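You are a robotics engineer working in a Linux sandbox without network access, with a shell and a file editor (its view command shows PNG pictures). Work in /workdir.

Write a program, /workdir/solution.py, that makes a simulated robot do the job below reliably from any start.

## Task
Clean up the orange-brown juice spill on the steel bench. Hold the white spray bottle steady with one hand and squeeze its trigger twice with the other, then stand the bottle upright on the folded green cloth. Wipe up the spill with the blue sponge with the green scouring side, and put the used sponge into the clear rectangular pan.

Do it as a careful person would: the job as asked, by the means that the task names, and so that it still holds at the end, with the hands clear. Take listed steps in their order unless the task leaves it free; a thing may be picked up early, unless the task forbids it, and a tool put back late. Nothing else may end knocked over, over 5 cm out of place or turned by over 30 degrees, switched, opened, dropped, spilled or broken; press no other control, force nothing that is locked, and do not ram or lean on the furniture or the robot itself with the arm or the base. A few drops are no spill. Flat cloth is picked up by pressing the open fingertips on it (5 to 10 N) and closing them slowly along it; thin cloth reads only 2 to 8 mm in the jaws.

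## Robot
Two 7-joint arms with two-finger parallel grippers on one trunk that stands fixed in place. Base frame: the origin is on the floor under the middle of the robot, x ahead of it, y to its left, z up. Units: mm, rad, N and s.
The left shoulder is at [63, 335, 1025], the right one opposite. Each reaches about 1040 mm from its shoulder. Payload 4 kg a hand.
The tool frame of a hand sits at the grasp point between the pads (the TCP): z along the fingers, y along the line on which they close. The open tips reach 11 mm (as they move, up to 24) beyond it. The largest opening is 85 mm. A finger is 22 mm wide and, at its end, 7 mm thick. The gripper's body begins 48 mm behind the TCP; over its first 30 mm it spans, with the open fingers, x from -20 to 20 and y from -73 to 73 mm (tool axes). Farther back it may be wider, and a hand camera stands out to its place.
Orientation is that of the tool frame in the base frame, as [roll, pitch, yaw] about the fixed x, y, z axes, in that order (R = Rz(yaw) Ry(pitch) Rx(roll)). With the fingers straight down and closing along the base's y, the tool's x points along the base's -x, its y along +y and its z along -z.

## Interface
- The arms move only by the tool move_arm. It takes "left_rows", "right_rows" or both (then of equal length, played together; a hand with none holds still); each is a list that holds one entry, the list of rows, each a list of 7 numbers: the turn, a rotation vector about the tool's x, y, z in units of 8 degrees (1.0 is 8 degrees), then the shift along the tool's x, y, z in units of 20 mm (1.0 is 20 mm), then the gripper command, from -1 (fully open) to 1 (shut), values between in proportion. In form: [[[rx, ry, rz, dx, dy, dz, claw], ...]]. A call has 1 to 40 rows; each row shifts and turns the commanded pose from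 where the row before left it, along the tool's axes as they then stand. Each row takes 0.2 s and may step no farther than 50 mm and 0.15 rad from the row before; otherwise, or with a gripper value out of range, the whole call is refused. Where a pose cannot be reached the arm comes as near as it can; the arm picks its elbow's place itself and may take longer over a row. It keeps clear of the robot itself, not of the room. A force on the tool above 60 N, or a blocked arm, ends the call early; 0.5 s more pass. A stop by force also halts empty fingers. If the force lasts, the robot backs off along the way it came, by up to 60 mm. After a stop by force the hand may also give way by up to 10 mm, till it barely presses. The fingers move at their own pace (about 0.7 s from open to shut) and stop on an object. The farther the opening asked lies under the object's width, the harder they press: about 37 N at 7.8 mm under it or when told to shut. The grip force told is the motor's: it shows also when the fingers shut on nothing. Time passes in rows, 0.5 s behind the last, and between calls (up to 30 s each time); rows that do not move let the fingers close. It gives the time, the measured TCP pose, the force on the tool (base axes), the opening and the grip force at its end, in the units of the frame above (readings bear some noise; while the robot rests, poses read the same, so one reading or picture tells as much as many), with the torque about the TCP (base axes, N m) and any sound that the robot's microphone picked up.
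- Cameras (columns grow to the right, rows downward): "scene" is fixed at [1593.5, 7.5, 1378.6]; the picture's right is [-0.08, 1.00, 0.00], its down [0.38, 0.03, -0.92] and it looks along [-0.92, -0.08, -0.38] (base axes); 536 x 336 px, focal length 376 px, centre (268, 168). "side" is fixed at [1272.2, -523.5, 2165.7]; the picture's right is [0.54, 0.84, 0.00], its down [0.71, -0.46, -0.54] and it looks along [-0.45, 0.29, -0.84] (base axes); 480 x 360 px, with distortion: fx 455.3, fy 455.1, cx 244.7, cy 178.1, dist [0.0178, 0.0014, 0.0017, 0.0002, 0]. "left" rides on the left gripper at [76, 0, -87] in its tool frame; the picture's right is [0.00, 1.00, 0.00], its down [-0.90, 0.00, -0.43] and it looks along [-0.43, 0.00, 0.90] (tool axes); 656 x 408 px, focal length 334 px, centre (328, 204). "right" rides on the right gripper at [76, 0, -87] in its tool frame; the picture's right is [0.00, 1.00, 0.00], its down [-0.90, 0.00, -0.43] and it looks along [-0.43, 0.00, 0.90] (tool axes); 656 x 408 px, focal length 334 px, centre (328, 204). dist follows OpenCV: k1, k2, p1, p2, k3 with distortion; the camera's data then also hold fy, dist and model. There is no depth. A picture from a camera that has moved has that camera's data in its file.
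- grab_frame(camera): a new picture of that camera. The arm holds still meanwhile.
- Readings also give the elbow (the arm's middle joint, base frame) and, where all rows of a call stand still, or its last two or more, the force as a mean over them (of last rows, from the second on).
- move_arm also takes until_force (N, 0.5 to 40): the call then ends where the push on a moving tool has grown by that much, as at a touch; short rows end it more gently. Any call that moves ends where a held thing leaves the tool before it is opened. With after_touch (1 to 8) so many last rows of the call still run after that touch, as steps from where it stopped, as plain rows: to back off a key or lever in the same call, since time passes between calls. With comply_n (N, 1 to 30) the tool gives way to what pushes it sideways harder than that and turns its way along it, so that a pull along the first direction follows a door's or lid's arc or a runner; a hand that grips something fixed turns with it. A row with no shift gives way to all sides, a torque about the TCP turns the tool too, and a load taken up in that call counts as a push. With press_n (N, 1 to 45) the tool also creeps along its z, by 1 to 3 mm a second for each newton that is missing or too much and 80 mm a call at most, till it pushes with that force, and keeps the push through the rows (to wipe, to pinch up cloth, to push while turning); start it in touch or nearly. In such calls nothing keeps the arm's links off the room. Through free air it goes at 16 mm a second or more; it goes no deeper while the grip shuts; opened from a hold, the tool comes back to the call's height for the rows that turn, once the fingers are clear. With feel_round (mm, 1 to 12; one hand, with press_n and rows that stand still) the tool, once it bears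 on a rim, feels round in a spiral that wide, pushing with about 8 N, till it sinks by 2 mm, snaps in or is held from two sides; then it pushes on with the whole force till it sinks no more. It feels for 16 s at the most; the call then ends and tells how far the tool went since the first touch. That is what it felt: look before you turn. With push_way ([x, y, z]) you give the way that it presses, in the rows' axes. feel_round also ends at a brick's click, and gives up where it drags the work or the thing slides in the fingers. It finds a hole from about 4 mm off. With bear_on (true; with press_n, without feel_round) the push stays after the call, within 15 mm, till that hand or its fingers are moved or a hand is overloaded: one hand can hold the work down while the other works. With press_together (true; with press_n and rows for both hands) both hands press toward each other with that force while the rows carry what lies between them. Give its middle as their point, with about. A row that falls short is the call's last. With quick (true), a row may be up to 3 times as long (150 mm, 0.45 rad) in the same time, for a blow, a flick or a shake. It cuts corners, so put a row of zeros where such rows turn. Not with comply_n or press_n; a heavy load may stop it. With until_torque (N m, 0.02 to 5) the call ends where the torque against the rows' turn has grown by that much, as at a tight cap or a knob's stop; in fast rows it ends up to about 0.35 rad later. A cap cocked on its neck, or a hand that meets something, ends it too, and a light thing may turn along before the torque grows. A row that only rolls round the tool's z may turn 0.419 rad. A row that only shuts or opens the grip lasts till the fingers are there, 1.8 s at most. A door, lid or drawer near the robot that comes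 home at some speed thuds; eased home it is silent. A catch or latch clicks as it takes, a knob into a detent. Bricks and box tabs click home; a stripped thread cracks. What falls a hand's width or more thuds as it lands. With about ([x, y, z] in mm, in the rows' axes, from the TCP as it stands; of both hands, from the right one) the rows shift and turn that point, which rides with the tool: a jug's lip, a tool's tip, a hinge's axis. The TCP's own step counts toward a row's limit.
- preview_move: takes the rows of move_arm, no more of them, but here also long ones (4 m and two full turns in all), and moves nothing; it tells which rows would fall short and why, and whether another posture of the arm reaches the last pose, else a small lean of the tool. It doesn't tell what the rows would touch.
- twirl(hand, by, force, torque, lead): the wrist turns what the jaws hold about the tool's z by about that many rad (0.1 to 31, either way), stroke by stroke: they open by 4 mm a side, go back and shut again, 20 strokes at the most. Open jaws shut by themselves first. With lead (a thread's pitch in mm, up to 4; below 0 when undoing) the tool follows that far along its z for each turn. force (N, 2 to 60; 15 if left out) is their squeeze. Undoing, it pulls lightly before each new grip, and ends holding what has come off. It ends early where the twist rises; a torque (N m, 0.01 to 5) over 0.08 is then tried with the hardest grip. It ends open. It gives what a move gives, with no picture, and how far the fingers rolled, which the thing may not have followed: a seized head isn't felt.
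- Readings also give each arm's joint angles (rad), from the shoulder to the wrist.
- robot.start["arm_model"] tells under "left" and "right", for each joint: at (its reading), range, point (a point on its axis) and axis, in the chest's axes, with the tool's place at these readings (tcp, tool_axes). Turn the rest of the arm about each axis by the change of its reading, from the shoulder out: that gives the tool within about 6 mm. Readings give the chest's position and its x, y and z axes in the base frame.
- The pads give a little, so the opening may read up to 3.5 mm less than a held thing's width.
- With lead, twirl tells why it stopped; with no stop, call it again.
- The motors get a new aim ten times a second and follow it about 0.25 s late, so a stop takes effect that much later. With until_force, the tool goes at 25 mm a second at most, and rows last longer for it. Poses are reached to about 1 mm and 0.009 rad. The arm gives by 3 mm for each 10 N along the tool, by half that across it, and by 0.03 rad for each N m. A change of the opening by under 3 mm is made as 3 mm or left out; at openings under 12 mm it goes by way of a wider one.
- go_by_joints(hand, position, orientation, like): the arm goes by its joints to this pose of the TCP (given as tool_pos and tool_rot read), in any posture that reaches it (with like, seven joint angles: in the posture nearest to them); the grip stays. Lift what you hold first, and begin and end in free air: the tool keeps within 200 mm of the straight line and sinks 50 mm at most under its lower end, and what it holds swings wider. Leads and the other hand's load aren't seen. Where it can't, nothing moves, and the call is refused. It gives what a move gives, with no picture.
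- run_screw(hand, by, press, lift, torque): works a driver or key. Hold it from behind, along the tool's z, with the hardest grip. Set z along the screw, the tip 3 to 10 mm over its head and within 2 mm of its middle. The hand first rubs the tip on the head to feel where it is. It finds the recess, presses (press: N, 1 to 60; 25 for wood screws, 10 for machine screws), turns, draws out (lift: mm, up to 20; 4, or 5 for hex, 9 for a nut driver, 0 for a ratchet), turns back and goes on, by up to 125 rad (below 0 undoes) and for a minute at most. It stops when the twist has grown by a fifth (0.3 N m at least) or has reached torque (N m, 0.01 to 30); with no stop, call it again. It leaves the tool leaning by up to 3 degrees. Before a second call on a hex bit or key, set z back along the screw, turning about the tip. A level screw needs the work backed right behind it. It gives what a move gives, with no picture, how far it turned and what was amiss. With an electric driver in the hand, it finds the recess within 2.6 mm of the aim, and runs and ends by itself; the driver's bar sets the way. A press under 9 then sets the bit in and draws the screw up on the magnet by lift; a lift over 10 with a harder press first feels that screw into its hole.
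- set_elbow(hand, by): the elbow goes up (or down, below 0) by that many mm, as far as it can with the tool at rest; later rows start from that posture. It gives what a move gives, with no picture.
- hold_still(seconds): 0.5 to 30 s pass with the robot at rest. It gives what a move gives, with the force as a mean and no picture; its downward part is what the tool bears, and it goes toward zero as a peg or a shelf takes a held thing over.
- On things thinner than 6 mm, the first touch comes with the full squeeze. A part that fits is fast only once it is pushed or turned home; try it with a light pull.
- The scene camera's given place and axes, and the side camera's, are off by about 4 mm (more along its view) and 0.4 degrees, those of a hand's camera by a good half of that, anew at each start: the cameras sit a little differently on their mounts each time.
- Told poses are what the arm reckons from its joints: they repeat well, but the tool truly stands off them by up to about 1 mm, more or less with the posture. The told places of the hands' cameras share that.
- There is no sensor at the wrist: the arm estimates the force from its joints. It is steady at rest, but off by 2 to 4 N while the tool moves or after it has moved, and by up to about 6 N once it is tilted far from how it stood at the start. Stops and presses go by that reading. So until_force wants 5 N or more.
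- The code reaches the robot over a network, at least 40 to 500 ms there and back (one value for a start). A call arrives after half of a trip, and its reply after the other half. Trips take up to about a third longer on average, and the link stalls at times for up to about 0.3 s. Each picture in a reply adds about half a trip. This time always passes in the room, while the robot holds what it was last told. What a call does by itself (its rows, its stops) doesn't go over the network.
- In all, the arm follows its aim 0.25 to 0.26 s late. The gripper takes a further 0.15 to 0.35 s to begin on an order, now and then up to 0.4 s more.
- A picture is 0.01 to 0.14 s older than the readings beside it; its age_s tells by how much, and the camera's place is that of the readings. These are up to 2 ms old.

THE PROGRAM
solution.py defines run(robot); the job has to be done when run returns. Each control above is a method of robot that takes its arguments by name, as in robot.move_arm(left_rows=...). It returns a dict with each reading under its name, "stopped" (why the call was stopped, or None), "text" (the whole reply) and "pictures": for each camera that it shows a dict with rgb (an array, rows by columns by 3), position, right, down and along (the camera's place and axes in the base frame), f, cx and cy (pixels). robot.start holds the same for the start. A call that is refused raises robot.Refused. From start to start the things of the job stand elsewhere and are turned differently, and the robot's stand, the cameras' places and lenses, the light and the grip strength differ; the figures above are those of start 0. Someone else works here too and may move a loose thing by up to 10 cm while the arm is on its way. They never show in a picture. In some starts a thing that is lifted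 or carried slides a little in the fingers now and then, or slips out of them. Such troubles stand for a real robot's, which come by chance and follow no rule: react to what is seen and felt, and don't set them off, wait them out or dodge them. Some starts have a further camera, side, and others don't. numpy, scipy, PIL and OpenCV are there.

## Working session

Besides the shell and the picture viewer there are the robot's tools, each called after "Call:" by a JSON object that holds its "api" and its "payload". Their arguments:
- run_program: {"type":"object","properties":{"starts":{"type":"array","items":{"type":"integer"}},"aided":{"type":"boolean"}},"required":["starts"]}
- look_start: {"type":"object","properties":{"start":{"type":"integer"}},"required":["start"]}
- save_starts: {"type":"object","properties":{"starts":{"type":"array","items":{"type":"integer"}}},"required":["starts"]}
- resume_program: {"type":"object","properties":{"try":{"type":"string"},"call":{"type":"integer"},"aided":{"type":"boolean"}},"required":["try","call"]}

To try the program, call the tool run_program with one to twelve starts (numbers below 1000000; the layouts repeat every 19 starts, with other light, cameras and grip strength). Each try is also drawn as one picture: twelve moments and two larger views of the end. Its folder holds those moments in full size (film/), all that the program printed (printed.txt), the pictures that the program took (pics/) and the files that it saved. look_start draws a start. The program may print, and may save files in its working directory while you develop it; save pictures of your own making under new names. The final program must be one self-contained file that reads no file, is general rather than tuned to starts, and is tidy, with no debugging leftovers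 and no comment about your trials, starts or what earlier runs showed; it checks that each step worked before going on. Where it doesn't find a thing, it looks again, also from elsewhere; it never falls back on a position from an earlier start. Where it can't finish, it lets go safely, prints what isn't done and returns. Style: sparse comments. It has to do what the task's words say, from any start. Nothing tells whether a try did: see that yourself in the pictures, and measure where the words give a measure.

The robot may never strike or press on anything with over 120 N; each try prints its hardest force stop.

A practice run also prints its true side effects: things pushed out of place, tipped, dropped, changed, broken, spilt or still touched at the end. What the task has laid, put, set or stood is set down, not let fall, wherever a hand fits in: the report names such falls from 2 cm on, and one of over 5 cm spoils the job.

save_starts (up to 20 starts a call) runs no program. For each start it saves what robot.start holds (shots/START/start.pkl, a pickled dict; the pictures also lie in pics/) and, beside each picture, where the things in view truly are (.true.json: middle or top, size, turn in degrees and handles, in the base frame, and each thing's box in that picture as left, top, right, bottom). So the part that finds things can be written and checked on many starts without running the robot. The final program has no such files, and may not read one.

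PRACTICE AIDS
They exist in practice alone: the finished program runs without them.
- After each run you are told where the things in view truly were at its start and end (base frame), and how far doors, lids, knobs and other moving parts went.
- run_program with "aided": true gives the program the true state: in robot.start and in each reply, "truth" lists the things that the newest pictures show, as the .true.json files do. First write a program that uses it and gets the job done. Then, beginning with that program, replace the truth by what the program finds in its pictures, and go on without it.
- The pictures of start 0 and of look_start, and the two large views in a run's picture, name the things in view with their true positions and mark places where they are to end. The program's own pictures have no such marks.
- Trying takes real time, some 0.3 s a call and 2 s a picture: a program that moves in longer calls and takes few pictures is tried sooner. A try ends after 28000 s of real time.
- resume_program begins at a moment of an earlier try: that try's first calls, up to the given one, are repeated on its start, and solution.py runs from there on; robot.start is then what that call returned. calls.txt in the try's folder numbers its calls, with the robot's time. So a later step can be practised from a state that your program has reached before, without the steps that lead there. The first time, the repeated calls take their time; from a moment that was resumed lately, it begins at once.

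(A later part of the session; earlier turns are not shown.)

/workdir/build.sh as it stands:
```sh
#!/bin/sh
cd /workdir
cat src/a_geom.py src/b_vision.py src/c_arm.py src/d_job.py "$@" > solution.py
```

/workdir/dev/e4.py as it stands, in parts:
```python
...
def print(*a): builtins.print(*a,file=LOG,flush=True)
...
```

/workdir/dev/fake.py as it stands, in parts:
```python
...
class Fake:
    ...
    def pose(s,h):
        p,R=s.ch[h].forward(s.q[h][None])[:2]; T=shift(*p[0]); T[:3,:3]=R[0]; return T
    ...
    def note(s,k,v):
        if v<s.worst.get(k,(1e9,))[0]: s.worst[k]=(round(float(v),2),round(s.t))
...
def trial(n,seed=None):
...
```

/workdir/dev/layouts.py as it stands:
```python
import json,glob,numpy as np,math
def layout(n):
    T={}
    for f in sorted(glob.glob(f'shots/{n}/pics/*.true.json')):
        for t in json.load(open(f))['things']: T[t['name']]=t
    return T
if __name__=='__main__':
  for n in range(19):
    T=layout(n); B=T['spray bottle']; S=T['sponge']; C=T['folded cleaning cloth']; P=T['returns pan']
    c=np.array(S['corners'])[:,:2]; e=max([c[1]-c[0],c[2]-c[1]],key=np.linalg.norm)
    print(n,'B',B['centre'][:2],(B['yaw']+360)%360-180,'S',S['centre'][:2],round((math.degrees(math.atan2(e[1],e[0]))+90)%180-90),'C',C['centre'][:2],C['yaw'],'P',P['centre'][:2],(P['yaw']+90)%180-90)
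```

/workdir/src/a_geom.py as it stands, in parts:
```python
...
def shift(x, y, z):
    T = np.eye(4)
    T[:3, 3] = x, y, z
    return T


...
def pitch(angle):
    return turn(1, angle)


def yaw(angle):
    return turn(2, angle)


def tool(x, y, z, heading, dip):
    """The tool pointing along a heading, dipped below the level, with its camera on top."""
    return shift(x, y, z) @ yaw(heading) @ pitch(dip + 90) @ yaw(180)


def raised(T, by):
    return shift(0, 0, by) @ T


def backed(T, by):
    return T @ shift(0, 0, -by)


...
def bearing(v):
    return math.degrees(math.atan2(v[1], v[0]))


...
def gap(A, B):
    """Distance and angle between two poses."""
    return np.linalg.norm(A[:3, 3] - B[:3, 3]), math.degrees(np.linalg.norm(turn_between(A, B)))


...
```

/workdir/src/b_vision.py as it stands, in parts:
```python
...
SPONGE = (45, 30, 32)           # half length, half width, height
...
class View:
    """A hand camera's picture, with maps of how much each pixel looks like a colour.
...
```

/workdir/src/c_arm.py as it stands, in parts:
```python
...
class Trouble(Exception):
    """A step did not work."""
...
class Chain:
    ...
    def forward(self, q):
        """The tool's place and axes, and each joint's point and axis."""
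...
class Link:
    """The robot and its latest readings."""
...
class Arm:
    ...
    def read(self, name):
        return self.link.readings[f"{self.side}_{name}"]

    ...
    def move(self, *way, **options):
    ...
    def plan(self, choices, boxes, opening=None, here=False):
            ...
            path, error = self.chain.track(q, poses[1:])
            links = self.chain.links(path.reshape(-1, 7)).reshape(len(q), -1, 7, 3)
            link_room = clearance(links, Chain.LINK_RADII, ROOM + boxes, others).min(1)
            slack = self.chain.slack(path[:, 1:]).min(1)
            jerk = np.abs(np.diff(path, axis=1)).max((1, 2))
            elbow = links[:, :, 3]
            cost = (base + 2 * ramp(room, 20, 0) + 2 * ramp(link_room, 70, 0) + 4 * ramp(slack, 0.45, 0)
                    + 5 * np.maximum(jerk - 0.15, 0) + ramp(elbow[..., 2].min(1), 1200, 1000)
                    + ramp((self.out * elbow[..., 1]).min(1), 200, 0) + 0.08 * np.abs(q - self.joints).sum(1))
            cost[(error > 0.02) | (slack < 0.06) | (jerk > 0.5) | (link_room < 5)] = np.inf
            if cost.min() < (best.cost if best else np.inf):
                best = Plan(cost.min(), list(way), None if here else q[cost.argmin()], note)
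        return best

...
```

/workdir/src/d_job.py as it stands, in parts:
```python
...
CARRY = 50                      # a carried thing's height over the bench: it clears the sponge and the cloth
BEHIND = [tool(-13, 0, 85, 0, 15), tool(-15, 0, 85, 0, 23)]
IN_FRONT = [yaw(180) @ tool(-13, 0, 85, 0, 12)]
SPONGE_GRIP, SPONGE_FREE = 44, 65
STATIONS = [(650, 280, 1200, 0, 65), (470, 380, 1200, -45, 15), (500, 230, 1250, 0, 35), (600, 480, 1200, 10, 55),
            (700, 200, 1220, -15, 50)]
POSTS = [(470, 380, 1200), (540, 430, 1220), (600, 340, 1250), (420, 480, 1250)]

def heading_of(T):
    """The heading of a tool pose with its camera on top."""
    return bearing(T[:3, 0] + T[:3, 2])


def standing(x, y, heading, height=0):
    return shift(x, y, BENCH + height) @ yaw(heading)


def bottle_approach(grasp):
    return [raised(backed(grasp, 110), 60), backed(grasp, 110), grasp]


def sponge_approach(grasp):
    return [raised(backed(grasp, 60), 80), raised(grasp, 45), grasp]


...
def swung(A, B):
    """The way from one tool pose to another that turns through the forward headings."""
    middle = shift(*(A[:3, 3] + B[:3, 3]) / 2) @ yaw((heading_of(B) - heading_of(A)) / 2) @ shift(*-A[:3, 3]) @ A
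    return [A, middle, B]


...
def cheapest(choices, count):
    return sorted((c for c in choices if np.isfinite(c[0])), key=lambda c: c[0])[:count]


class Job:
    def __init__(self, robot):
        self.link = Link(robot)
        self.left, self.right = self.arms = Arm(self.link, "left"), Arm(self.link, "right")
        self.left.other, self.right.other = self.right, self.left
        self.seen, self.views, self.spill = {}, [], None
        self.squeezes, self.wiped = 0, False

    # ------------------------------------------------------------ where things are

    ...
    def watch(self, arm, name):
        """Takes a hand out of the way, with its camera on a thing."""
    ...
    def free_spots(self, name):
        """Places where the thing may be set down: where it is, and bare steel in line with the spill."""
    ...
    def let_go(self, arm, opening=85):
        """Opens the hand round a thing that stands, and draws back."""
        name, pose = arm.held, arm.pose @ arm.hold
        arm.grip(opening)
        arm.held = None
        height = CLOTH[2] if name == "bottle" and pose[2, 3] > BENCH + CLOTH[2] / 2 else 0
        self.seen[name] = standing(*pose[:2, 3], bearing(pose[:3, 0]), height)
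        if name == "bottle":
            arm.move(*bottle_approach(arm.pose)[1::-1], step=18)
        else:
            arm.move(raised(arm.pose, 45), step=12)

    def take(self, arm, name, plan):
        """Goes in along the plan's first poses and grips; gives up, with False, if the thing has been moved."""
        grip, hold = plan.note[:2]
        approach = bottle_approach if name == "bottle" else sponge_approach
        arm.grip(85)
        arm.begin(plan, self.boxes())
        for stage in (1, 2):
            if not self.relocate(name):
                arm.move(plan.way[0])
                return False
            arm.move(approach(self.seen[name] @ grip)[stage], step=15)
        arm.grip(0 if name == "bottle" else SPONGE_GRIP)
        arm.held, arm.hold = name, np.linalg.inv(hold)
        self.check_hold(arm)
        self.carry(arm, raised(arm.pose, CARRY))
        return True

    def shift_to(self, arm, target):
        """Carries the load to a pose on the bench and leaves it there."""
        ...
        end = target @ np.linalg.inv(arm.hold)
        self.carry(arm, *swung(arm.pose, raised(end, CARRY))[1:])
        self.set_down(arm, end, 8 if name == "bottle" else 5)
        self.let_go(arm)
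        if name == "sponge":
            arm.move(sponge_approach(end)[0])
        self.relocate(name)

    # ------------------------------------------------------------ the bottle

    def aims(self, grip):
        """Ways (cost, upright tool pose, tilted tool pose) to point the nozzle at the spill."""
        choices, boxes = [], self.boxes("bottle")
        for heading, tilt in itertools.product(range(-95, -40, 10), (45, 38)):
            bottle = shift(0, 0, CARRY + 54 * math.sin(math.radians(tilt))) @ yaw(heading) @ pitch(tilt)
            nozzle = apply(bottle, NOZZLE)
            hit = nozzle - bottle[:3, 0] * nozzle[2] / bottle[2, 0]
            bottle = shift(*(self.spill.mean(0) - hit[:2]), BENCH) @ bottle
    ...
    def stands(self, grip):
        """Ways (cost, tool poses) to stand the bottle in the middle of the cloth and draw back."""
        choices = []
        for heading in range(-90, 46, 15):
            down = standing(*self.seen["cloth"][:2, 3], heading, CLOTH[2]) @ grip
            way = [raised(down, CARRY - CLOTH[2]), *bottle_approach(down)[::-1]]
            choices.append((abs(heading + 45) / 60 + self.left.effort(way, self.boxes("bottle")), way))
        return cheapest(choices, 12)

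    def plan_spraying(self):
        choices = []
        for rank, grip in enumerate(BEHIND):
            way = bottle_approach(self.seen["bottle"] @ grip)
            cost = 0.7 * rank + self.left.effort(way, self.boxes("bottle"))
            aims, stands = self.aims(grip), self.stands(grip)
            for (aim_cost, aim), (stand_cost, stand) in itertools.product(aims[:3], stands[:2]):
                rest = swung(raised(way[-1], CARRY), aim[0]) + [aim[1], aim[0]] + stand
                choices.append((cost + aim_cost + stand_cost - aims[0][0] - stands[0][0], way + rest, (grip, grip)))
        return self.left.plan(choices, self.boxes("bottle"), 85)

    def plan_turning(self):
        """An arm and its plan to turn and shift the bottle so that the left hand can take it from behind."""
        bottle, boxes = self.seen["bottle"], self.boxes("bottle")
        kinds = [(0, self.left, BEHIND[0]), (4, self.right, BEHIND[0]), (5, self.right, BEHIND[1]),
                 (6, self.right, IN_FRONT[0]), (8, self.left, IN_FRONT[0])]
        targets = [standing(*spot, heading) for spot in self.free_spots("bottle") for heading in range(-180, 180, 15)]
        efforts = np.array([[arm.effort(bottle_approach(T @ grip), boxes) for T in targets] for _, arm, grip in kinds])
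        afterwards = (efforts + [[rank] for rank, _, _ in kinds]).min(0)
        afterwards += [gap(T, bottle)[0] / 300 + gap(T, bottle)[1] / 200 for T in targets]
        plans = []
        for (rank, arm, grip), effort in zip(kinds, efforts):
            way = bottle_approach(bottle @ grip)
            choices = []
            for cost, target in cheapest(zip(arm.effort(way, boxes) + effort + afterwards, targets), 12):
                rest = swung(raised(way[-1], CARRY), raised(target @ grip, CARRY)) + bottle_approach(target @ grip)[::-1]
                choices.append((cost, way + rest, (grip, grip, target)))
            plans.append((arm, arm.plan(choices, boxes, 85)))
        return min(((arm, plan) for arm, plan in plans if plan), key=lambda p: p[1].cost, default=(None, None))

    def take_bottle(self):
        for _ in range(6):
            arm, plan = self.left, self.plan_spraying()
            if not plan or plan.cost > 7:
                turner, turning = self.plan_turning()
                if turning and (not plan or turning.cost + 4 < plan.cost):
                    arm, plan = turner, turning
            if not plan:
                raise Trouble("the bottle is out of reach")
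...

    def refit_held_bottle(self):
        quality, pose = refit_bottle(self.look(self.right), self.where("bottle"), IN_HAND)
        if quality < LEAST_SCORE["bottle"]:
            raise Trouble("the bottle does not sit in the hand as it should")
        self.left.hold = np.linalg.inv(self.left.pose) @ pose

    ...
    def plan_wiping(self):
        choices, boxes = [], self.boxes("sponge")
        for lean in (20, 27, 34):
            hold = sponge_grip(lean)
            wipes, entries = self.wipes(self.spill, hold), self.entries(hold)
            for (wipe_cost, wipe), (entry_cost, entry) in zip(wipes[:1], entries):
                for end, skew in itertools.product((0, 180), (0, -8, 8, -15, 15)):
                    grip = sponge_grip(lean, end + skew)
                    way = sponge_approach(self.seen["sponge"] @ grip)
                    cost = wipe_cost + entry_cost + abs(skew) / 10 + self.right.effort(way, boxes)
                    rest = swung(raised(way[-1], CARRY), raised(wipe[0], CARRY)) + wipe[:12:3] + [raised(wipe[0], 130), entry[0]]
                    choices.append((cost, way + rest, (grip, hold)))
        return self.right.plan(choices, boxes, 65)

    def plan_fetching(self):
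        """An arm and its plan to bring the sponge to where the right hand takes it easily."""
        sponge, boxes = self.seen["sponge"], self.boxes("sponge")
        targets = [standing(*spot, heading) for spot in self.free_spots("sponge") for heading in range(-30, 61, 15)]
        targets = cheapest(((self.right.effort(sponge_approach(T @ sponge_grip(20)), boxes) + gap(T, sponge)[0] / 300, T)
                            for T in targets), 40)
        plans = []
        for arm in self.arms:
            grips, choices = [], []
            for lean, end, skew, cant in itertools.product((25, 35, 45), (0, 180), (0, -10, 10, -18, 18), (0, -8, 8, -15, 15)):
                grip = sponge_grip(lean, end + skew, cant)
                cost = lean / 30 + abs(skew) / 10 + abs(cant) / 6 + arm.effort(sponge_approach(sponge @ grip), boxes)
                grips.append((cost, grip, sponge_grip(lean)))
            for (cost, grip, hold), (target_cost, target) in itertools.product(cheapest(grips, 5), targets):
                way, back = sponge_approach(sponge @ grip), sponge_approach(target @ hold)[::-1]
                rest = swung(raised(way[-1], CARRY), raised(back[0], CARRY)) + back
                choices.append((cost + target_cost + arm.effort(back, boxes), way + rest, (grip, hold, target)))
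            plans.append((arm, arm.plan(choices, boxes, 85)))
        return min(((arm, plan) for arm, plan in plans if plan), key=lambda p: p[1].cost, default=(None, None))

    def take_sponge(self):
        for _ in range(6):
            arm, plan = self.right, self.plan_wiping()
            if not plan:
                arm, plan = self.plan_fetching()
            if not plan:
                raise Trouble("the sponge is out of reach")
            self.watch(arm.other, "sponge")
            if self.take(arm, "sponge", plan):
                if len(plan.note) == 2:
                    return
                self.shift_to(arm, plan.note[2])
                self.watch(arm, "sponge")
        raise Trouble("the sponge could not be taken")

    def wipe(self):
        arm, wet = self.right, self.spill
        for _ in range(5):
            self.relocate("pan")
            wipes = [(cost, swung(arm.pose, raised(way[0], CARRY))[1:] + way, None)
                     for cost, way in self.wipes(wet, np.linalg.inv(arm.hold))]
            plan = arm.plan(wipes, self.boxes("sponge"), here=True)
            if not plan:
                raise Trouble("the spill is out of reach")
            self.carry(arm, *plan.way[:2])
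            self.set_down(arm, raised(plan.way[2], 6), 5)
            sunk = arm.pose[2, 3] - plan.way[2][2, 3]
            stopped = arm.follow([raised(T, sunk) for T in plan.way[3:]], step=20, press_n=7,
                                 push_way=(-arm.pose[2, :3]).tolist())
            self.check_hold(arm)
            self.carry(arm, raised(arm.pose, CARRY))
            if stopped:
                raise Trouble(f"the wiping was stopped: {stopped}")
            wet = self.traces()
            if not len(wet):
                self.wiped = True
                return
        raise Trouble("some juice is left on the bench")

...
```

```bash
cd /workdir && cat > dev/dbg.py <<'E'
import sys
src=open('dev/fake.py').read().split("if __name__")[0]; exec(src)
np.set_printoptions(precision=2)
om=Fake.move_arm; og=Fake.go_by_joints
def show(s,h,tag):
    T=s.pose(h); el=s.ch[h].forward(s.q[h][None])[2][0,3]
    print(f't{s.t:.0f}',tag,h,T[:3,3].round(),f'h{heading_of(T):.0f} q',s.q[h],'el',el.round(),file=sys.stderr)
A,B=float(sys.argv[3]),float(sys.argv[4])
def m(s,**k):
    r=om(s,**k)
    if A<s.t<B: show(s,'left' if 'left_rows' in k else 'right','m')
    return r
def g(s,**k):
    r=og(s,**k)
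    if A<s.t<B: show(s,k['hand'],'J')
    return r
Fake.move_arm=m; Fake.go_by_joints=g
print(trial(int(sys.argv[1]),None if sys.argv[2]=='-' else int(sys.argv[2]))[1])
E
python3 dev/dbg.py 11 - 30 70; python3 dev/dbg.py 13 - 40 72
```

```text
11/None b(624,105,-57) s(770,5,136) c(667,572,-161) p(720,-409,91) cpu4 t228 ['Trouble: the trigger is out of reach.', 'The job is done.', 'The job is done.'] {'slack': (0.0, 63), 'cloth': (-56.18, 65)}
      l takes bottle h-57; put bottle [730. 250. 798.] -85; l takes bottle h-85; put bottle [667. 572. 818.] -45; skew-15 cant-0 lean34; r takes sponge h-29; put sponge [ 720.   -409.    809.39] 40
13/None b(683,76,-19) s(626,-132,-132) c(712,431,-9) p(663,-397,25) cpu4 t230 ['Trouble: the trigger is out of reach.', 'The job is done.', 'The job is done.'] {'slack': (0.0, 68)}
      l takes bottle h-19; put bottle [673. 250. 798.] -85; l takes bottle h-85; put bottle [712.   431.   817.27] -45; skew0 cant0 lean20; r takes sponge h48; put sponge [ 663.   -397.    801.81] -30t31 J right [ 470. -380. 1200.] h72 q [-1.38  0.57 -0.96  1.5  -0.74  1.54  1.83] el [  95. -551. 1381.]
t31 m left [ 470.  380. 1200.] h-45 q [-0.66  0.14  0.3   1.98 -1.29  1.6   2.14] el [ 103.  371. 1441.]
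t34 J left [413. 496. 982.] h-21 q [-0.57  0.16  0.23  2.01 -0.58  0.93  1.47] el [ 115.  372. 1440.]
t36 J left [ 471.  644. 1001.] h2 q [-0.49  0.19  0.15  2.05  0.12  0.25  0.8 ] el [ 128.  372. 1438.]
t39 J left [ 637.  518. 1014.] h-22 q [-0.4   0.36  0.08  2.08  0.83 -0.42  0.13] el [ 196.  393. 1418.]
t42 J left [561. 203. 988.] h-57 q [-0.31  0.54  0.01  2.11  1.54 -1.1  -0.54] el [ 264.  401. 1386.]
t43 m left [561. 203. 928.] h-57 q [-0.31  0.69  0.    2.14  1.45 -1.11 -0.33] el [ 314.  418. 1349.]
t45 m left [616. 118. 885.] h-57 q [-0.12  0.84 -0.07  2.02  1.2  -1.   -0.27] el [ 370.  372. 1307.]
t46 m left [616. 118. 885.] h-57 q [-0.12  0.84 -0.07  2.02  1.2  -1.   -0.27] el [ 370.  372. 1307.]
t47 m left [616. 118. 935.] h-57 q [-0.13  0.72 -0.08  2.01  1.28 -0.96 -0.41] el [ 333.  370. 1343.]
t52 m left [714. 216. 959.] h-85 q [ 0.12  0.92  0.36  0.79  2.47 -1.5  -1.49] el [ 394.  296. 1279.]
t55 m left [709. 280. 941.] h-85 q [-0.35  1.14  0.02  0.87  2.03 -1.63 -1.05] el [ 418.  467. 1199.]
t56 m left [729. 265. 935.] h-85 q [-0.32  1.19  0.02  0.78  2.02 -1.63 -1.1 ] el [ 429.  459. 1180.]
t58 m left [729. 265. 883.] h-85 q [-0.32  1.27  0.02  0.79  2.02 -1.59 -1.03] el [ 439.  462. 1150.]
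t59 m left [729. 265. 883.] h-85 q [-0.32  1.27  0.02  0.79  2.02 -1.59 -1.03] el [ 439.  462. 1150.]
t62 m left [720. 366. 986.] h-85 q [-0.46  1.26  0.02  0.47  2.02 -1.86 -1.27] el [ 416.  514. 1155.]
t62 m left [720. 366. 986.] h-85 q [-0.46  1.26  0.02  0.47  2.02 -1.86 -1.27] el [ 416.  514. 1155.]
t65 m left [710. 387. 944.] h-34 q [-0.48  1.9  -0.32  0.03  1.43 -2.04 -3.05] el [411. 519. 889.]
t66 m left [710. 387. 944.] h-34 q [-0.48  1.9  -0.32  0.03  1.43 -2.04 -3.05] el [411. 519. 889.]
t42 J left [ 545.  102. 1180.] h-33 q [-0.39  0.52 -1.42  2.37 -0.65 -1.35  1.13] el [ 245.  418. 1393.]
t44 J left [573. 114. 988.] h-19 q [-0.39  1.02 -1.42  2.37 -0.65 -1.35  1.13] el [ 385.  476. 1249.]
t45 m left [573. 114. 928.] h-19 q [-0.32  1.18 -1.26  2.41 -0.46 -1.48  1.08] el [ 425.  460. 1191.]
t47 m left [669.  81. 885.] h-19 q [-0.29  1.3  -1.17  2.09 -0.35 -1.25  1.18] el [ 445.  452. 1144.]
t48 m left [669.  81. 885.] h-19 q [-0.29  1.3  -1.17  2.09 -0.35 -1.25  1.18] el [ 445.  452. 1144.]
t49 m left [669.  81. 935.] h-19 q [-0.31  1.18 -1.24  2.08 -0.48 -1.19  1.21] el [ 426.  457. 1190.]
t56 m left [657. 216. 959.] h-85 q [-0.36  0.89 -0.86  1.09  0.28  1.25  1.19] el [ 361.  453. 1293.]
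t58 m left [652. 280. 941.] h-85 q [-0.83  1.34 -1.2   1.15 -0.03  1.19  1.67] el [ 328.  637. 1128.]
t59 m left [672. 265. 935.] h-85 q [-0.77  1.36 -1.19  1.09 -0.03  1.19  1.66] el [ 348.  622. 1120.]
t62 m left [672. 265. 883.] h-85 q [-0.77  1.43 -1.16  1.09 -0.    1.16  1.72] el [ 354.  625. 1088.]
t63 m left [672. 265. 883.] h-85 q [-0.77  1.43 -1.16  1.09 -0.    1.16  1.72] el [ 354.  625. 1088.]
t65 m left [663. 366. 986.] h-85 q [-0.84  1.32 -1.2   0.86 -0.04  1.49  1.65] el [ 325.  638. 1135.]
t66 m left [663. 366. 986.] h-85 q [-0.84  1.32 -1.2   0.86 -0.04  1.49  1.65] el [ 325.  638. 1135.]
t69 m left [ 656.  467. 1089.] h-85 q [-0.7   1.3  -1.21  0.19 -0.05  2.04  1.55] el [ 362.  599. 1142.]
t69 m left [ 656.  467. 1089.] h-85 q [-0.7   1.3  -1.21  0.19 -0.05  2.04  1.55] el [ 362.  599. 1142.]
```

```bash
cd /workdir && python3 - <<'E'
s=open('src/d_job.py').read()
def rep(a,b,n=1):
    global s
    assert s.count(a)>=1,a
    s=s.replace(a,b)
rep('''BEHIND = [tool(-13, 0, 85, 0, 15), tool(-15, 0, 85, 0, 23)]
IN_FRONT = [yaw(180) @ tool(-13, 0, 85, 0, 12)]
''','''BEHIND, STEEP, IN_FRONT = tool(-13, 0, 85, 0, 15), tool(-15, 0, 85, 0, 23), yaw(180) @ tool(-13, 0, 85, 0, 12)
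''')
rep('''def bottle_approach(grasp):
    return [raised(backed(grasp, 110), 60), backed(grasp, 110), grasp]


def sponge_approach(grasp):
    return [raised(backed(grasp, 60), 80), raised(grasp, 45), grasp]
''','''def bottle_approach(arm, grasp):
    """Two poses to look from and the grasp, beginning as far off as the arm comfortably can."""
    ways = [[raised(backed(grasp, first), up), backed(grasp, second), grasp]
            for first, up, second in ((140, 120, 100), (110, 70, 100), (78, 85, 78))]
    return min(enumerate(ways), key=lambda w: 0.5 * w[0] + max(map(arm.chain.strain, w[1][:2])))[1]


def sponge_approach(grasp):
    return [raised(backed(grasp, 70), 70), raised(grasp, 50), grasp]
''')
rep("arm.move(*bottle_approach(arm.pose)[1::-1], step=18)","arm.move(*bottle_approach(arm, arm.pose)[1::-1], step=18)")
rep('''        approach = bottle_approach if name == "bottle" else sponge_approach
        arm.grip(85)
''','''        planned = np.linalg.inv(self.seen[name])
        arm.grip(85)
''')
rep("arm.move(approach(self.seen[name] @ grip)[stage], step=15)","arm.move(self.seen[name] @ planned @ plan.way[stage], step=15)")
rep("        grip, hold = plan.note[:2]\n","")
rep("arm.held, arm.hold = name, np.linalg.inv(hold)","arm.held, arm.hold = name, np.linalg.inv(plan.note.grip)")
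rep("*bottle_approach(down)[::-1]]","*bottle_approach(self.left, down)[::-1]]")
a=s.index("    def plan_spraying(self):"); b=s.index("    def refit_held_bottle")
s=s[:a]+'''    def plan_spraying(self):
        boxes, way = self.boxes("bottle"), bottle_approach(self.left, self.seen["bottle"] @ BEHIND)
        aims, stands, effort = self.aims(BEHIND), self.stands(BEHIND), self.left.effort(way, boxes)
        choices = [(effort + aim_cost - aims[0][0] + stand_cost - stands[0][0],
                    way + swung(raised(way[-1], CARRY), aim[0]) + aim[::-1] + stand, Errand(BEHIND, None))
                   for (aim_cost, aim), (stand_cost, stand) in itertools.product(aims[:3], stands[:3])]
        return self.left.plan(choices, boxes, 85)

    def plan_turning(self):
        """An arm and its plan to turn and shift the bottle so that the left hand can take it from behind."""
        bottle, boxes = self.seen["bottle"], self.boxes("bottle")
        kinds = [(0, self.left, BEHIND), (3, self.left, STEEP), (4, self.right, BEHIND), (5, self.right, STEEP),
                 (6, self.right, IN_FRONT), (8, self.left, IN_FRONT)]
        targets = [standing(*spot, heading) for spot in self.free_spots("bottle") for heading in range(-180, 180, 15)]
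        efforts = np.array([[arm.effort([backed(T @ grip, 100), T @ grip], boxes) for T in targets] for _, arm, grip in kinds])
        afterwards = (2 * efforts + [[rank] for rank, _, _ in kinds]).min(0)
        afterwards += [gap(T, bottle)[0] / 300 + gap(T, bottle)[1] / 200 for T in targets]
        plans = []
        for (_, arm, grip), effort in zip(kinds, efforts):
            way, choices = bottle_approach(arm, bottle @ grip), []
            for cost, target in cheapest(zip(arm.effort(way, boxes) + effort + afterwards, targets), 12):
                back = bottle_approach(arm, target @ grip)[::-1]
                choices.append((cost, way + swung(raised(way[-1], CARRY), raised(back[0], CARRY)) + back, Errand(grip, target)))
            plans.append((arm, arm.plan(choices, boxes, 85)))
        return best_plan(plans)

    def take_bottle(self):
        for _ in range(6):
            arm, plan = self.left, self.plan_spraying()
            if not plan or plan.cost > 8:
                turner, turning = self.plan_turning()
                if turning and (not plan or turning.cost + 5 < plan.cost):
                    arm, plan = turner, turning
            if self.run_errand(arm, "bottle", plan):
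                return
        raise Trouble("the bottle could not be taken from behind")

'''+s[b:]
rep('''    # ------------------------------------------------------------ the bottle
''','''    def run_errand(self, arm, name, plan):
        """Takes the thing, and moves it if the plan has a place for it; tells whether it is now in the hand."""
        if not plan:
            raise Trouble(f"the {name} is out of reach")
        self.watch(arm.other, name)
        if self.take(arm, name, plan) and plan.note.target is not None:
            self.shift_to(arm, plan.note.target)
            self.watch(arm, name)
        return arm.held == name

    # ------------------------------------------------------------ the bottle
''')
rep("choices.append((cost, way + rest, (grip, hold)))","choices.append((cost, way + rest, Errand(hold, None)))")
rep("way + rest, (grip, hold, target)))","way + rest, Errand(hold, target)))")
rep("        return min(((arm, plan) for arm, plan in plans if plan), key=lambda p: p[1].cost, default=(None, None))","        return best_plan(plans)")
a=s.index("    def take_sponge(self):"); b=s.index("    def wipe(self):")
s=s[:a]+'''    def take_sponge(self):
        for _ in range(6):
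            arm, plan = self.right, self.plan_wiping()
            if not plan:
                arm, plan = self.plan_fetching()
            if self.run_errand(arm, "sponge", plan):
                return
        raise Trouble("the sponge could not be taken")

'''+s[b:]
rep('''class Job:
''','''def best_plan(plans):
    return min(((arm, plan) for arm, plan in plans if plan), key=lambda p: p[1].cost, default=(None, None))


class Job:
''')
rep('''POSTS = [''','''Errand = namedtuple("Errand", "grip target")
POSTS = [''')
open('src/d_job.py','w').write(s)
s=open('src/c_arm.py').read()
rep("0.08 * np.abs(q - self.joints).sum(1)","0.15 * np.abs(q - self.joints).sum(1)")
open('src/c_arm.py','w').write(s)
E
python3 dev/fake.py $(seq 0 18)
```

```text
0/None b(619,17,-106) s(662,171,172) c(713,416,-141) p(672,-497,-33) cpu3 t163  
      l takes bottle h-106; put bottle [713.  416.  817.3] -45; skew-8 cant-0 lean34; r takes sponge h-0; put sponge [ 672.  -497.   805.6] 20
1/None b(676,152,-88) s(659,-231,-96) c(772,398,176) p(749,-454,-111) cpu3 t159  
      l takes bottle h-88; put bottle [772. 398. 818.] -45; skew0 cant0 lean27; r takes sponge h84; put sponge [ 749.  -454.   805.6] 20
2/None b(650,-54,65) s(834,-35,109) c(680,477,105) p(763,-458,-180) cpu8 t221  
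      r takes bottle h65; put bottle [768.  90. 798.] 45; l takes bottle h45; put bottle [680. 477. 818.] -30; skew-10 cant-0 lean45; l takes sponge h-61; put sponge [728.  -70.  797.5] -30; skew-0 cant-0 lean34; r takes sponge h-30; put sponge [ 763.  -458.   805.6] -50
3/None b(649,229,6) s(704,71,157) c(671,434,-165) p(749,-336,-88) cpu5 t206  
      r takes bottle h6; put bottle [649. 229. 798.] 30; l takes bottle h30; put bottle [671. 434. 818.] -45; skew-0 cant-0 lean34; r takes sponge h-23; put sponge [ 749.  -336.   809.4] 40
4/None b(628,-21,120) s(794,29,98) c(693,552,119) p(702,-556,-165) cpu10 t261  
      l takes bottle h-60; put bottle [628. -21. 798.] 90; r takes bottle h90; put bottle [672. 130. 798.] 45; l takes bottle h45; put bottle [693. 552. 818.] -30; skew-10 cant-0 lean45; l takes sponge h-72; put sponge [672.  50. 798.] -0; skew0 cant-0 lean20; r takes sponge h-0; put sponge [ 702.  -556.   801.8] -40
5/None b(732,436,128) s(654,169,122) c(687,639,80) p(685,-480,36) cpu11 t262  
      l takes bottle h-52; put bottle [655.  10. 798.] 90; r takes bottle h90; put bottle [735.  50. 798.] 30; l takes bottle h30; put bottle [687. 639. 818.] -30; skew-0 cant-0 lean25; l takes sponge h-58; put sponge [655. 130. 798.] 15; skew0 cant-0 lean20; r takes sponge h15; put sponge [ 685.  -480.   801.8] -10
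6/None b(656,220,150) s(720,-81,-108) c(725,437,101) p(743,-568,-72) cpu6 t237  
      l takes bottle h-30; put bottle [656.  220.  797.5] 90; r takes bottle h90; put bottle [656. 220. 798.] 60; l takes bottle h60; put bottle [725. 437. 818.] -45; skew0 cant0 lean34; r takes sponge h72; put sponge [ 743.  -568.   805.6] -20
7/None b(669,151,-106) s(788,-56,-145) c(723,428,-139) p(694,-447,177) cpu4 t181  
      r takes bottle h74; put bottle [664. 170. 798.] -90; l takes bottle h-90; put bottle [723.  428.  817.3] -45; skew0 cant0 lean27; r takes sponge h35; put sponge [ 694.  -447.   805.6] 50
8/None b(586,164,-6) s(757,-74,-103) c(684,352,89) p(643,-420,-72) cpu5 t213  
      r takes bottle h-6; put bottle [670. 130. 798.] 15; l takes bottle h15; put bottle [684. 352. 818.] -45; skew0 cant0 lean34; r takes sponge h77; put sponge [ 643.  -420.   809.4] -20
9/None b(590,172,21) s(621,-8,117) c(657,541,53) p(650,-383,-108) cpu6 t207  
      r takes bottle h21; put bottle [630. 177. 798.] 30; l takes bottle h30; put bottle [657. 541. 818.] -45; skew8 cant0 lean20; r takes sponge h109; put sponge [ 650.  -383.   801.8] 20
10/None b(905,-2,67) s(709,83,147) c(735,324,-89) p(731,-378,118) cpu5 t193  
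      r takes bottle h67; put bottle [905.  -2. 798.] 0; l takes bottle h0; put bottle [735. 324. 818.] -45; skew-15 cant-0 lean34; r takes sponge h-18; put sponge [ 731.  -378.   809.4] -10
11/None b(624,105,-57) s(770,5,136) c(667,572,-161) p(720,-409,91) cpu3 t169  
      l takes bottle h-57; put bottle [667. 572. 818.] -30; skew-15 cant-0 lean34; r takes sponge h-29; put sponge [ 720.  -409.   809.4] 40
12/None b(727,185,116) s(755,51,148) c(739,473,-22) p(653,-509,-107) cpu6 t222  
      l takes bottle h-64; put bottle [630. 170. 798.] 105; r takes bottle h105; put bottle [670. 170. 798.] 60; l takes bottle h60; put bottle [739. 473. 818.] -45; skew-15 cant-0 lean34; r takes sponge h-17; put sponge [ 653.  -509.   805.6] 20
13/None b(683,76,-19) s(626,-132,-132) c(712,431,-9) p(663,-397,25) cpu3 t172  
      l takes bottle h-19; put bottle [712. 431. 818.] -45; skew0 cant0 lean20; r takes sponge h48; put sponge [ 663.  -397.   801.8] -30
14/None b(690,60,-58) s(831,124,-107) c(752,441,-166) p(719,-328,5) cpu7 t191  
      l takes bottle h-58; put bottle [752. 441. 818.] -45; skew18 cant0 lean45; r takes sponge h55; put sponge [689.  72. 798.] 60; skew0 cant0 lean27; r takes sponge h60; put sponge [ 719.  -328.   805.6] -50
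15/None b(698,-25,32) s(629,-174,180) c(662,345,107) p(759,-346,-9) cpu3 t168  
      l takes bottle h32; put bottle [662. 345. 818.] -45; skew0 cant-0 lean34; r takes sponge h-0; put sponge [ 759.  -346.   805.6] 40
16/None b(610,162,158) s(734,8,164) c(653,515,22) p(672,-438,29) cpu4 t197  
      r takes bottle h-22; put bottle [642. 210. 798.] -90; l takes bottle h-90; put bottle [653. 515. 818.] -45; skew-0 cant-0 lean27; r takes sponge h-16; put sponge [ 672.  -438.   805.6] -20
17/None b(750,147,-154) s(863,-15,-114) c(706,317,-4) p(767,-427,-89) cpu4 t181  
      r takes bottle h26; put bottle [728.   90.  797.5] -90; l takes bottle h-90; put bottle [706.  317.  817.3] -45; skew15 cant0 lean34; r takes sponge h51; put sponge [ 767.  -427.   805.6] -40
18/None b(702,43,-109) s(711,-89,-165) c(673,318,-112) p(718,-555,148) cpu3 t177  
      r takes bottle h71; put bottle [688.  50. 798.] -90; l takes bottle h-90; put bottle [673. 318. 818.] -60; skew0 cant-0 lean27; r takes sponge h15; put sponge [ 718.  -555.   805.6] 20
19 of 19
```

```bash
cd /workdir && cat > dev/spy.py <<'E'


import builtins, pickle, time, traceback
np.set_printoptions(precision=1, suppress=True, linewidth=200)
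LOG = open('log.txt', 'w')
def log(*a): builtins.print(*a, file=LOG, flush=True)
def print(*a): log('PRINT', *a); builtins.print(*a)
NAMES = {'spray bottle': 'bottle', 'sponge': 'sponge', 'folded cleaning cloth': 'cloth', 'returns pan': 'pan'}
TRUE, RAW, NV, CALLS = {}, {}, [0], [0]
def true_pose(k, t):
    if k == 'sponge':
        C = np.array(t['corners'])[:, :2]; e = max([C[1]-C[0], C[2]-C[1]], key=np.linalg.norm)
        return shift(*t['centre'][:2], t['centre'][2]-16) @ yaw(bearing(e))
    if k == 'bottle':
        return shift(*t['centre']) @ yaw(t['yaw']+180) @ pitch(t['tilt']) @ shift(-1.5, 0, -135)
    return shift(*t['centre'][:2], t['foot_top_z'][0]) @ yaw(t['yaw'])
_call = Link.call
def call(self, name, **k):
    CALLS[0] += 1
    try: r = _call(self, name, **k)
    except Trouble as e: log('  !! refused', e); raise
    o = ''
    for t in r.get('truth') or []:
        n = NAMES.get(t['name'])
        if n:
            if n in RAW and np.linalg.norm(np.array(t['centre'])-RAW[n]['centre']) > 1.5: o += f" | {n} {t['centre']} y{t.get('yaw')} t{t.get('tilt')}"
            RAW[n] = t; TRUE[n] = true_pose(n, t)
    heard = [l for l in r['text'].split('\n') if l.startswith('heard')]
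    h = k.get('hand') or k.get('camera') or ('left' if 'left_rows' in k else 'right'); R = self.readings
    n = len((k.get(h+'_rows') or [[]])[0])
    if name != 'grab_frame' or o or heard:
        log(f"  {CALLS[0]} t{R['t']} {name[:2]}{n or ''} {h[0]} {np.round(R[h+'_tool_pos']).astype(int)} F{np.round(R[h+'_contact_force']).astype(int)} w{R[h+'_gripper_width']} g{R[h+'_grasp_force']}{o}", *heard, (r['stopped'] or '')[:150])
    return r
Link.call = call
_init = View.__init__
def init(self, picture, hands, blinds):
    _init(self, picture, hands, blinds); self.id = NV[0]; NV[0] += 1
    pickle.dump(dict(picture={**picture, 'rgb': cv2.imencode('.png', np.asarray(picture['rgb']))[1]}, hands=hands, blinds=blinds, true=dict(TRUE), raw=dict(RAW)), open(f'v{self.id:03d}.pkl', 'wb'))
View.__init__ = init
def errs(n, T):
    if T is None: return 'NONE'
    if n not in TRUE: return f'at {T[:3,3]} {bearing(T[:3,0]):.0f}'
    per = dict(bottle=360, cloth=90).get(n, 180); U = TRUE[n]
    return f"at {T[:3,3]} {bearing(T[:3,0]):.0f} err {np.linalg.norm((T-U)[:2,3]):.1f} {(bearing(T[:3,0])-bearing(U[:3,0])+per/2)%per-per/2:.1f}"
FINDS = []
def spied(fname, nameof):
    f = globals()[fname]
    def g(views, *a, **k):
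        t = time.process_time(); r = f(views, *a, **k); n = nameof(a)
        if fname == 'refit_bottle' and DEPTH[0]: return r
        log(f"    SEE {fname} {n} v{[v.id for v in views]} q{r[0]:.2f} {errs(n, r[1])} ({time.process_time()-t:.1f}s)")
        FINDS.append((fname, n, [v.id for v in views], [x for x in a if isinstance(x, (np.ndarray, type(None)))], r)); pickle.dump(FINDS, open('finds.pkl', 'wb'))
        return r
    globals()[fname] = g
DEPTH = [0]
_fb = find_bottle
def find_bottle(*a, **k):
    DEPTH[0] += 1
    try: return _fb(*a, **k)
    finally: DEPTH[0] -= 1
spied('find_bottle', lambda a: 'bottle'); spied('refit_bottle', lambda a: 'bottle'); spied('find_pan', lambda a: 'pan')
spied('find_slab', lambda a: 'sponge' if a[0] == SPONGE else 'cloth')
_fs, _ft = find_spill, find_traces
def find_spill(views):
    s = _fs(views); log('    SEE spill', None if s is None else (s.mean(0), np.ptp(s, axis=0))); pickle.dump(s, open('spill.pkl', 'wb')); return s
def find_traces(views, spill):
    s = _ft(views, spill); log('    SEE traces', [v.id for v in views], len(s[0]), s[0].mean(0) if len(s[0]) else '', f'seen {s[1]:.2f}'); return s
def traced(n):
    f = getattr(Job, n)
    def g(self, *a, **k):
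        log('>', n, *[x.side if isinstance(x, Arm) else x for x in a if isinstance(x, (str, Arm))]); r = f(self, *a, **k)
        p = r[1] if isinstance(r, tuple) and len(r) == 2 else r
        if n.startswith('plan'): log('   plan cost', p and round(p.cost, 1))
        return r
    setattr(Job, n, g)
for n in 'survey take shift_to plan_spraying plan_turning plan_wiping plan_fetching spray squeeze stand_bottle wipe stow_sponge free_hands let_go set_down stand_up_bottle'.split():
    if hasattr(Job, n): traced(n)
_run = run
def run(robot):
    try: _run(robot)
    except Exception: log(traceback.format_exc()); raise
E
./build.sh dev/spy.py; python3 -c "import solution"; rm -f log.txt
```

```text
(no output)
```

Call:
{"api": "run_program", "payload": {"starts": [1,13], "aided": true}}

```text
start 1: the program ran to its end; ended at 909 s after 446 calls; force stops 0; side effects: sponge was laid on the spill, not wiped over it; picture: runs/006_start1/film.png
truly, at the start (base frame, mm): spray bottle middle [676.0, 152.0, 935.0], turned 92.0 degrees; spray bottle trigger middle [678.0, 116.0, 1025.0], turned to -0.0 degrees (shut 0.0, open 20.0); folded cleaning cloth middle [772.0, 398.0, 810.0], turned 176.0 degrees; sponge middle [659.0, -231.0, 816.0]; returns pan middle [749.0, -454.0, 850.0], turned -111.0 degrees
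truly, at the end (base frame, mm): spray bottle middle [767.0, 219.0, 935.0], turned 95.0 degrees; spray bottle trigger middle [770.0, 182.0, 1025.0], turned to -0.0 degrees (shut 0.0, open 20.0); folded cleaning cloth middle [772.0, 398.0, 810.0], turned 176.0 degrees; sponge middle [659.0, -231.0, 816.0]; returns pan middle [749.0, -454.0, 850.0], turned -111.0 degrees; fresh cut baby swiss wedge middle [978.0, 291.0, 818.0], turned -80.0 degrees; spare price tag middle [960.0, 420.0, 801.0], turned -90.0 degrees; fresh cut alpine reserve wedge middle [982.0, 119.0, 816.0], turned 100.0 degrees; spare price tag middle [960.0, 540.0, 801.0], turned -90.0 degrees; date stamp middle [1080.0, 420.0, 839.0], turned -90.0 degrees; temperature log pad middle [1090.0, 535.0, 803.0], turned -90.0 degrees
truly, parts that move: spray bottle trigger turns from 0 (shut) to 20 (open) degrees: -0 at the start, -0 to -0 on the way, -0 at the end; thermometer button slides from 0 (shut) to 3 (open) mm: -0 at the start, -0 to -0 on the way, -0 at the end; sealer switch turns from -22 (shut) to 22 (open) degrees: -22 at the start, -22 to -22 on the way, -22 at the end
Trouble: go_by_joints was refused: it found no way there; nothing moved.
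Trouble: go_by_joints was refused: it found no way there; nothing moved.
Trouble: go_by_joints was refused: it found no way there; nothing moved.
Trouble: go_by_joints was refused: it found no way there; nothing moved.
Trouble: go_by_joints was refused: it found no way there; nothing moved.
Trouble: go_by_joints was refused: it found no way there; nothing moved.
Trouble: go_by_joints was refused: it found no way there; nothing moved.
Trouble: go_by_joints was refused: it found no way there; nothing moved.
Trouble: go_by_joints was refused: it found no way there; nothing moved.
Trouble: go_by_joints was refused: it found no way there; nothing moved.
Trouble: the left hand did not arrive: it fell short.
Not done: squeezing the trigger twice; standing the bottle on the cloth; wiping up the spill; putting the sponge into the pan.

start 13: the program ran to its end; ended at 873 s after 390 calls; force stops 0; side effects: sponge was laid on the spill, not wiped over it; picture: runs/006_start13/film.png
truly, at the start (base frame, mm): spray bottle middle [683.0, 76.0, 935.0], turned 161.0 degrees; spray bottle trigger middle [718.0, 64.0, 1025.0], turned to -0.0 degrees (shut 0.0, open 20.0); folded cleaning cloth middle [712.0, 431.0, 810.0], turned -9.0 degrees; sponge middle [626.0, -132.0, 816.0]; returns pan middle [663.0, -397.0, 850.0], turned 25.0 degrees
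truly, at the end (base frame, mm): spray bottle middle [678.0, 180.0, 935.0], turned 84.0 degrees; spray bottle trigger middle [675.0, 143.0, 1025.0], turned to -0.0 degrees (shut 0.0, open 20.0); folded cleaning cloth middle [712.0, 431.0, 810.0], turned -9.0 degrees; sponge middle [626.0, -132.0, 816.0]; returns pan middle [663.0, -397.0, 850.0], turned 25.0 degrees; spare price tag middle [910.0, 420.0, 801.0], turned -90.0 degrees; fresh cut baby swiss wedge middle [928.0, 291.0, 818.0], turned -80.0 degrees; spare price tag middle [910.0, 540.0, 801.0], turned -90.0 degrees; fresh cut alpine reserve wedge middle [932.0, 119.0, 816.0], turned 100.0 degrees; date stamp middle [1030.0, 420.0, 839.0], turned -90.0 degrees; temperature log pad middle [1040.0, 535.0, 803.0], turned -90.0 degrees
truly, parts that move: spray bottle trigger turns from 0 (shut) to 20 (open) degrees: -0 at the start, -0 to 20 on the way, -0 at the end; thermometer button slides from 0 (shut) to 3 (open) mm: -0 at the start, -0 to -0 on the way, -0 at the end; sealer switch turns from -22 (shut) to 22 (open) degrees: -22 at the start, -22 to -22 on the way, -22 at the end; printer switch turns from -22 (shut) to 22 (open) degrees: -22 at the start, -22 to -22 on the way, -22 at the end
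Trouble: the cloth is not where it was.
Trouble: the bottle is not in the hand.
Trouble: the right hand did not arrive: stopped in row 3 (right hand): the arm was blocked; the commanded pose is now the measured one.
Trouble: the right hand did not arrive: it fell short.
Trouble: the right hand did not arrive: stopped in row 3 (right hand): the arm was blocked; the commanded pose is now the measured one.
Trouble: the bottle is not in the hand.
Trouble: the cloth is not where it was.
Trouble: the cloth is not where it was.
Trouble: the left hand did not arrive: it fell short.
Trouble: the cloth is not where it was.
Trouble: the cloth is not where it was.
Not done: standing the bottle on the cloth; wiping up the spill; putting the sponge into the pan.
```

```bash
cd /workdir; head -70 runs/006_start1/log.txt | cut -c1-190; grep -n -m3 -B3 -A2 'go_by_joints' runs/006_start1/calls.txt | head -20
```

```text
> survey
  1 t1.8 mo1 l [ 344  154 1164] F[0 0 0] w0.0 g32.2 
  2 t10.4 go l [ 650  280 1200] F[0 0 1] w0.0 g32.1 
  3 t12.2 mo1 r [ 418 -192 1142] F[0 0 0] w0.0 g32.8 
  4 t19.0 mo30 r [ 650 -280 1200] F[-2 -1  0] w0.0 g31.9 
  7 t20.5 mo1 l [ 650  280 1200] F[ 1 -1 -1] w0.0 g32.0 
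  8 t23.9 mo12 l [ 470  381 1200] F[ 1  0 -3] w0.0 g32.9 
  9 t24.8 mo1 r [ 650 -280 1200] F[-2  0 -1] w0.0 g32.7 
  10 t28.2 mo12 r [ 469 -380 1201] F[ 0  0 -2] w0.0 g31.7 
    SEE find_bottle bottle v[0, 1, 2, 3] q0.29 at [677. 155. 800.] -88 err 1.8 -0.0 (0.8s)
    SEE find_slab sponge v[0, 1, 2, 3] q0.61 at [ 656. -232.  800.] 84 err 3.2 0.4 (0.4s)
    SEE find_slab cloth v[0, 1, 2, 3] q0.60 at [768. 396. 800.] 84 err 4.5 -2.0 (0.4s)
    SEE find_pan pan v[0, 1, 2, 3] q0.43 at [ 747. -455.  800.] 70 err 2.2 1.5 (1.4s)
    SEE spill (array([ 787. , -223.5]), array([76., 90.]))
> plan_spraying
   plan cost 1.4
  13 t35.0 go r [ 477 -361 1162] F[-1  0 -3] w0.0 g32.6 
  14 t37.3 go r [ 470 -381 1200] F[ 0  1 -3] w0.0 g32.1 
> take left bottle
  15 t39.1 mo1 l [ 470  381 1200] F[ 1 -2 -2] w85.3 g0.1 
  16 t42.8 go l [ 672  303 1041] F[-2 -2  0] w85.3 g0.1 
    SEE refit_bottle bottle v[4, 5] q0.42 at [674. 148. 800.] -90 err 5.8 -2.0 (0.1s)
  19 t46.0 mo10 l [674 257 911] F[ 0  0 -2] w85.3 g0.2 
    SEE refit_bottle bottle v[6, 7] q0.49 at [674.  147.5 800. ] -91 err 6.3 -3.0 (0.0s)
  22 t48.9 mo7 l [674 160 885] F[-1  0  0] w85.3 g0.1 
  23 t50.8 mo1 l [675 161 886] F[2 1 3] w56.4 g39.8 | bottle [674.0, 151.0, 935.0] y91.0 t0 
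  24 t52.2 mo3 l [674 160 935] F[-1  0 -9] w56.4 g39.1 | bottle [674.0, 151.0, 984.0] y91.0 t0 
> spray
  25 t56.7 mo18 l [752 181 957] F[ 0 -1 -9] w56.4 g38.8 | bottle [756.0, 139.0, 985.0] y98.0 t45 
  26 t58.6 mo1 r [ 470 -380 1200] F[ 0  0 -3] w85.3 g0.0 
  27 t60.2 go r [ 462 -324 1224] F[ 0  0 -3] w85.3 g0.0 
  28 t65.4 go r [ 717 -158 1120] F[-1  0 -2] w85.3 g0.1 
  !! refused go_by_joints was refused: it found no way there; nothing moved
PRINT Trouble: go_by_joints was refused: it found no way there; nothing moved.
> free_hands
  30 t68.7 mo12 l [747 245 942] F[ 0 -2 -9] w56.4 g39.5 | bottle [748.0, 235.0, 991.0] y97.0 t1 
> shift_to left
  31 t69.7 mo2 l [765 229 933] F[ 0 -1 -9] w56.4 g39.9 | bottle [766.0, 219.0, 983.0] y97.0 t0 
> set_down left
  32 t73.4 mo15 l [767 230 886] F[ 0  0 -3] w56.4 g39.3 | bottle [768.0, 220.0, 935.0] y97.0 t0 stopped in row 15 (left hand): the force on the tool changed by as much as was asked; the comm
> let_go left
  33 t75.3 mo1 l [767 230 886] F[ 1 -3 -2] w85.3 g0.0 
  34 t77.9 mo10 l [760 304 991] F[ 1 -1 -2] w85.3 g0.0 
    SEE refit_bottle bottle v[8, 9] q0.67 at [765.4 217.1 800. ] -84 err 5.0 -1.2 (0.0s)
  37 t79.4 mo1 l [759 304 991] F[ 1 -1 -1] w85.3 g0.0 
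  38 t80.6 mo11 l [756 334 999] F[ 0 -1 -1] w85.3 g0.1 
> survey
  39 t82.7 mo1 l [756 333 999] F[0 0 0] w0.0 g22.9 
  40 t86.4 go l [ 748  324 1276] F[ 1  0 -2] w0.0 g23.1 
  41 t90.0 go l [ 650  280 1200] F[ 2  0 -2] w0.0 g23.8 
  42 t91.9 mo1 r [ 717 -159 1120] F[-1 -1 -1] w0.0 g32.3 
  43 t96.7 go r [ 650 -280 1200] F[-1  0 -1] w0.0 g32.5 
  46 t98.1 mo1 l [ 650  280 1200] F[ 0  0 -1] w0.0 g22.7 
  47 t101.3 mo12 l [ 470  378 1200] F[ 0 -2 -3] w0.0 g23.0 
  48 t102.2 mo1 r [ 650 -280 1200] F[0 0 0] w0.0 g32.4 
  49 t106.5 go r [ 491 -320 1114] F[-1 -1 -1] w0.0 g32.3 
  50 t110.7 go r [ 470 -380 1200] F[-1  0 -3] w0.0 g31.9 
    SEE find_bottle bottle v[10, 11, 12, 13] q0.35 at [769.5 221.5 800. ] -84 err 1.7 -1.0 (0.8s)
    SEE find_slab sponge v[10, 11, 12, 13] q0.62 at [ 656. -232.  800.] 84 err 3.2 0.4 (0.4s)
    SEE find_slab cloth v[10, 11, 12, 13] q0.64 at [768. 396. 800.] 84 err 4.5 -2.0 (0.4s)
    SEE find_pan pan v[10, 11, 12, 13] q0.43 at [ 747. -455.  800.] 70 err 2.2 1.5 (1.4s)
> plan_spraying
   plan cost 6.5
  53 t117.2 go r [ 470 -380 1200] F[-1  0 -3] w0.0 g32.5 
> take left bottle
  54 t119.0 mo1 l [ 470  379 1200] F[ 0 -2 -2] w85.3 g0.1 
  55 t121.9 go l [ 667  453 1117] F[0 0 0] w85.3 g0.0 
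  56 t124.8 go l [760 309 990] F[-1  1  1] w85.3 g0.1 
    SEE refit_bottle bottle v[14, 15] q0.51 at [766.  217.5 800. ] -84 err 4.4 -0.5 (0.0s)
  59 t127.3 mo6 l [756 305 905] F[0 0 0] w85.3 g0.0 
1-1 1.8 s move_arm
2:2 10.4 s go_by_joints
3-3 12.2 s move_arm
4-4 19.0 s move_arm
--
10-10 28.2 s move_arm
11-11 28.4 s grab_frame
12-12 28.7 s grab_frame
13:13 35.0 s go_by_joints
14:14 37.3 s go_by_joints
15-15 39.1 s move_arm
16-16 42.8 s go_by_joints
```

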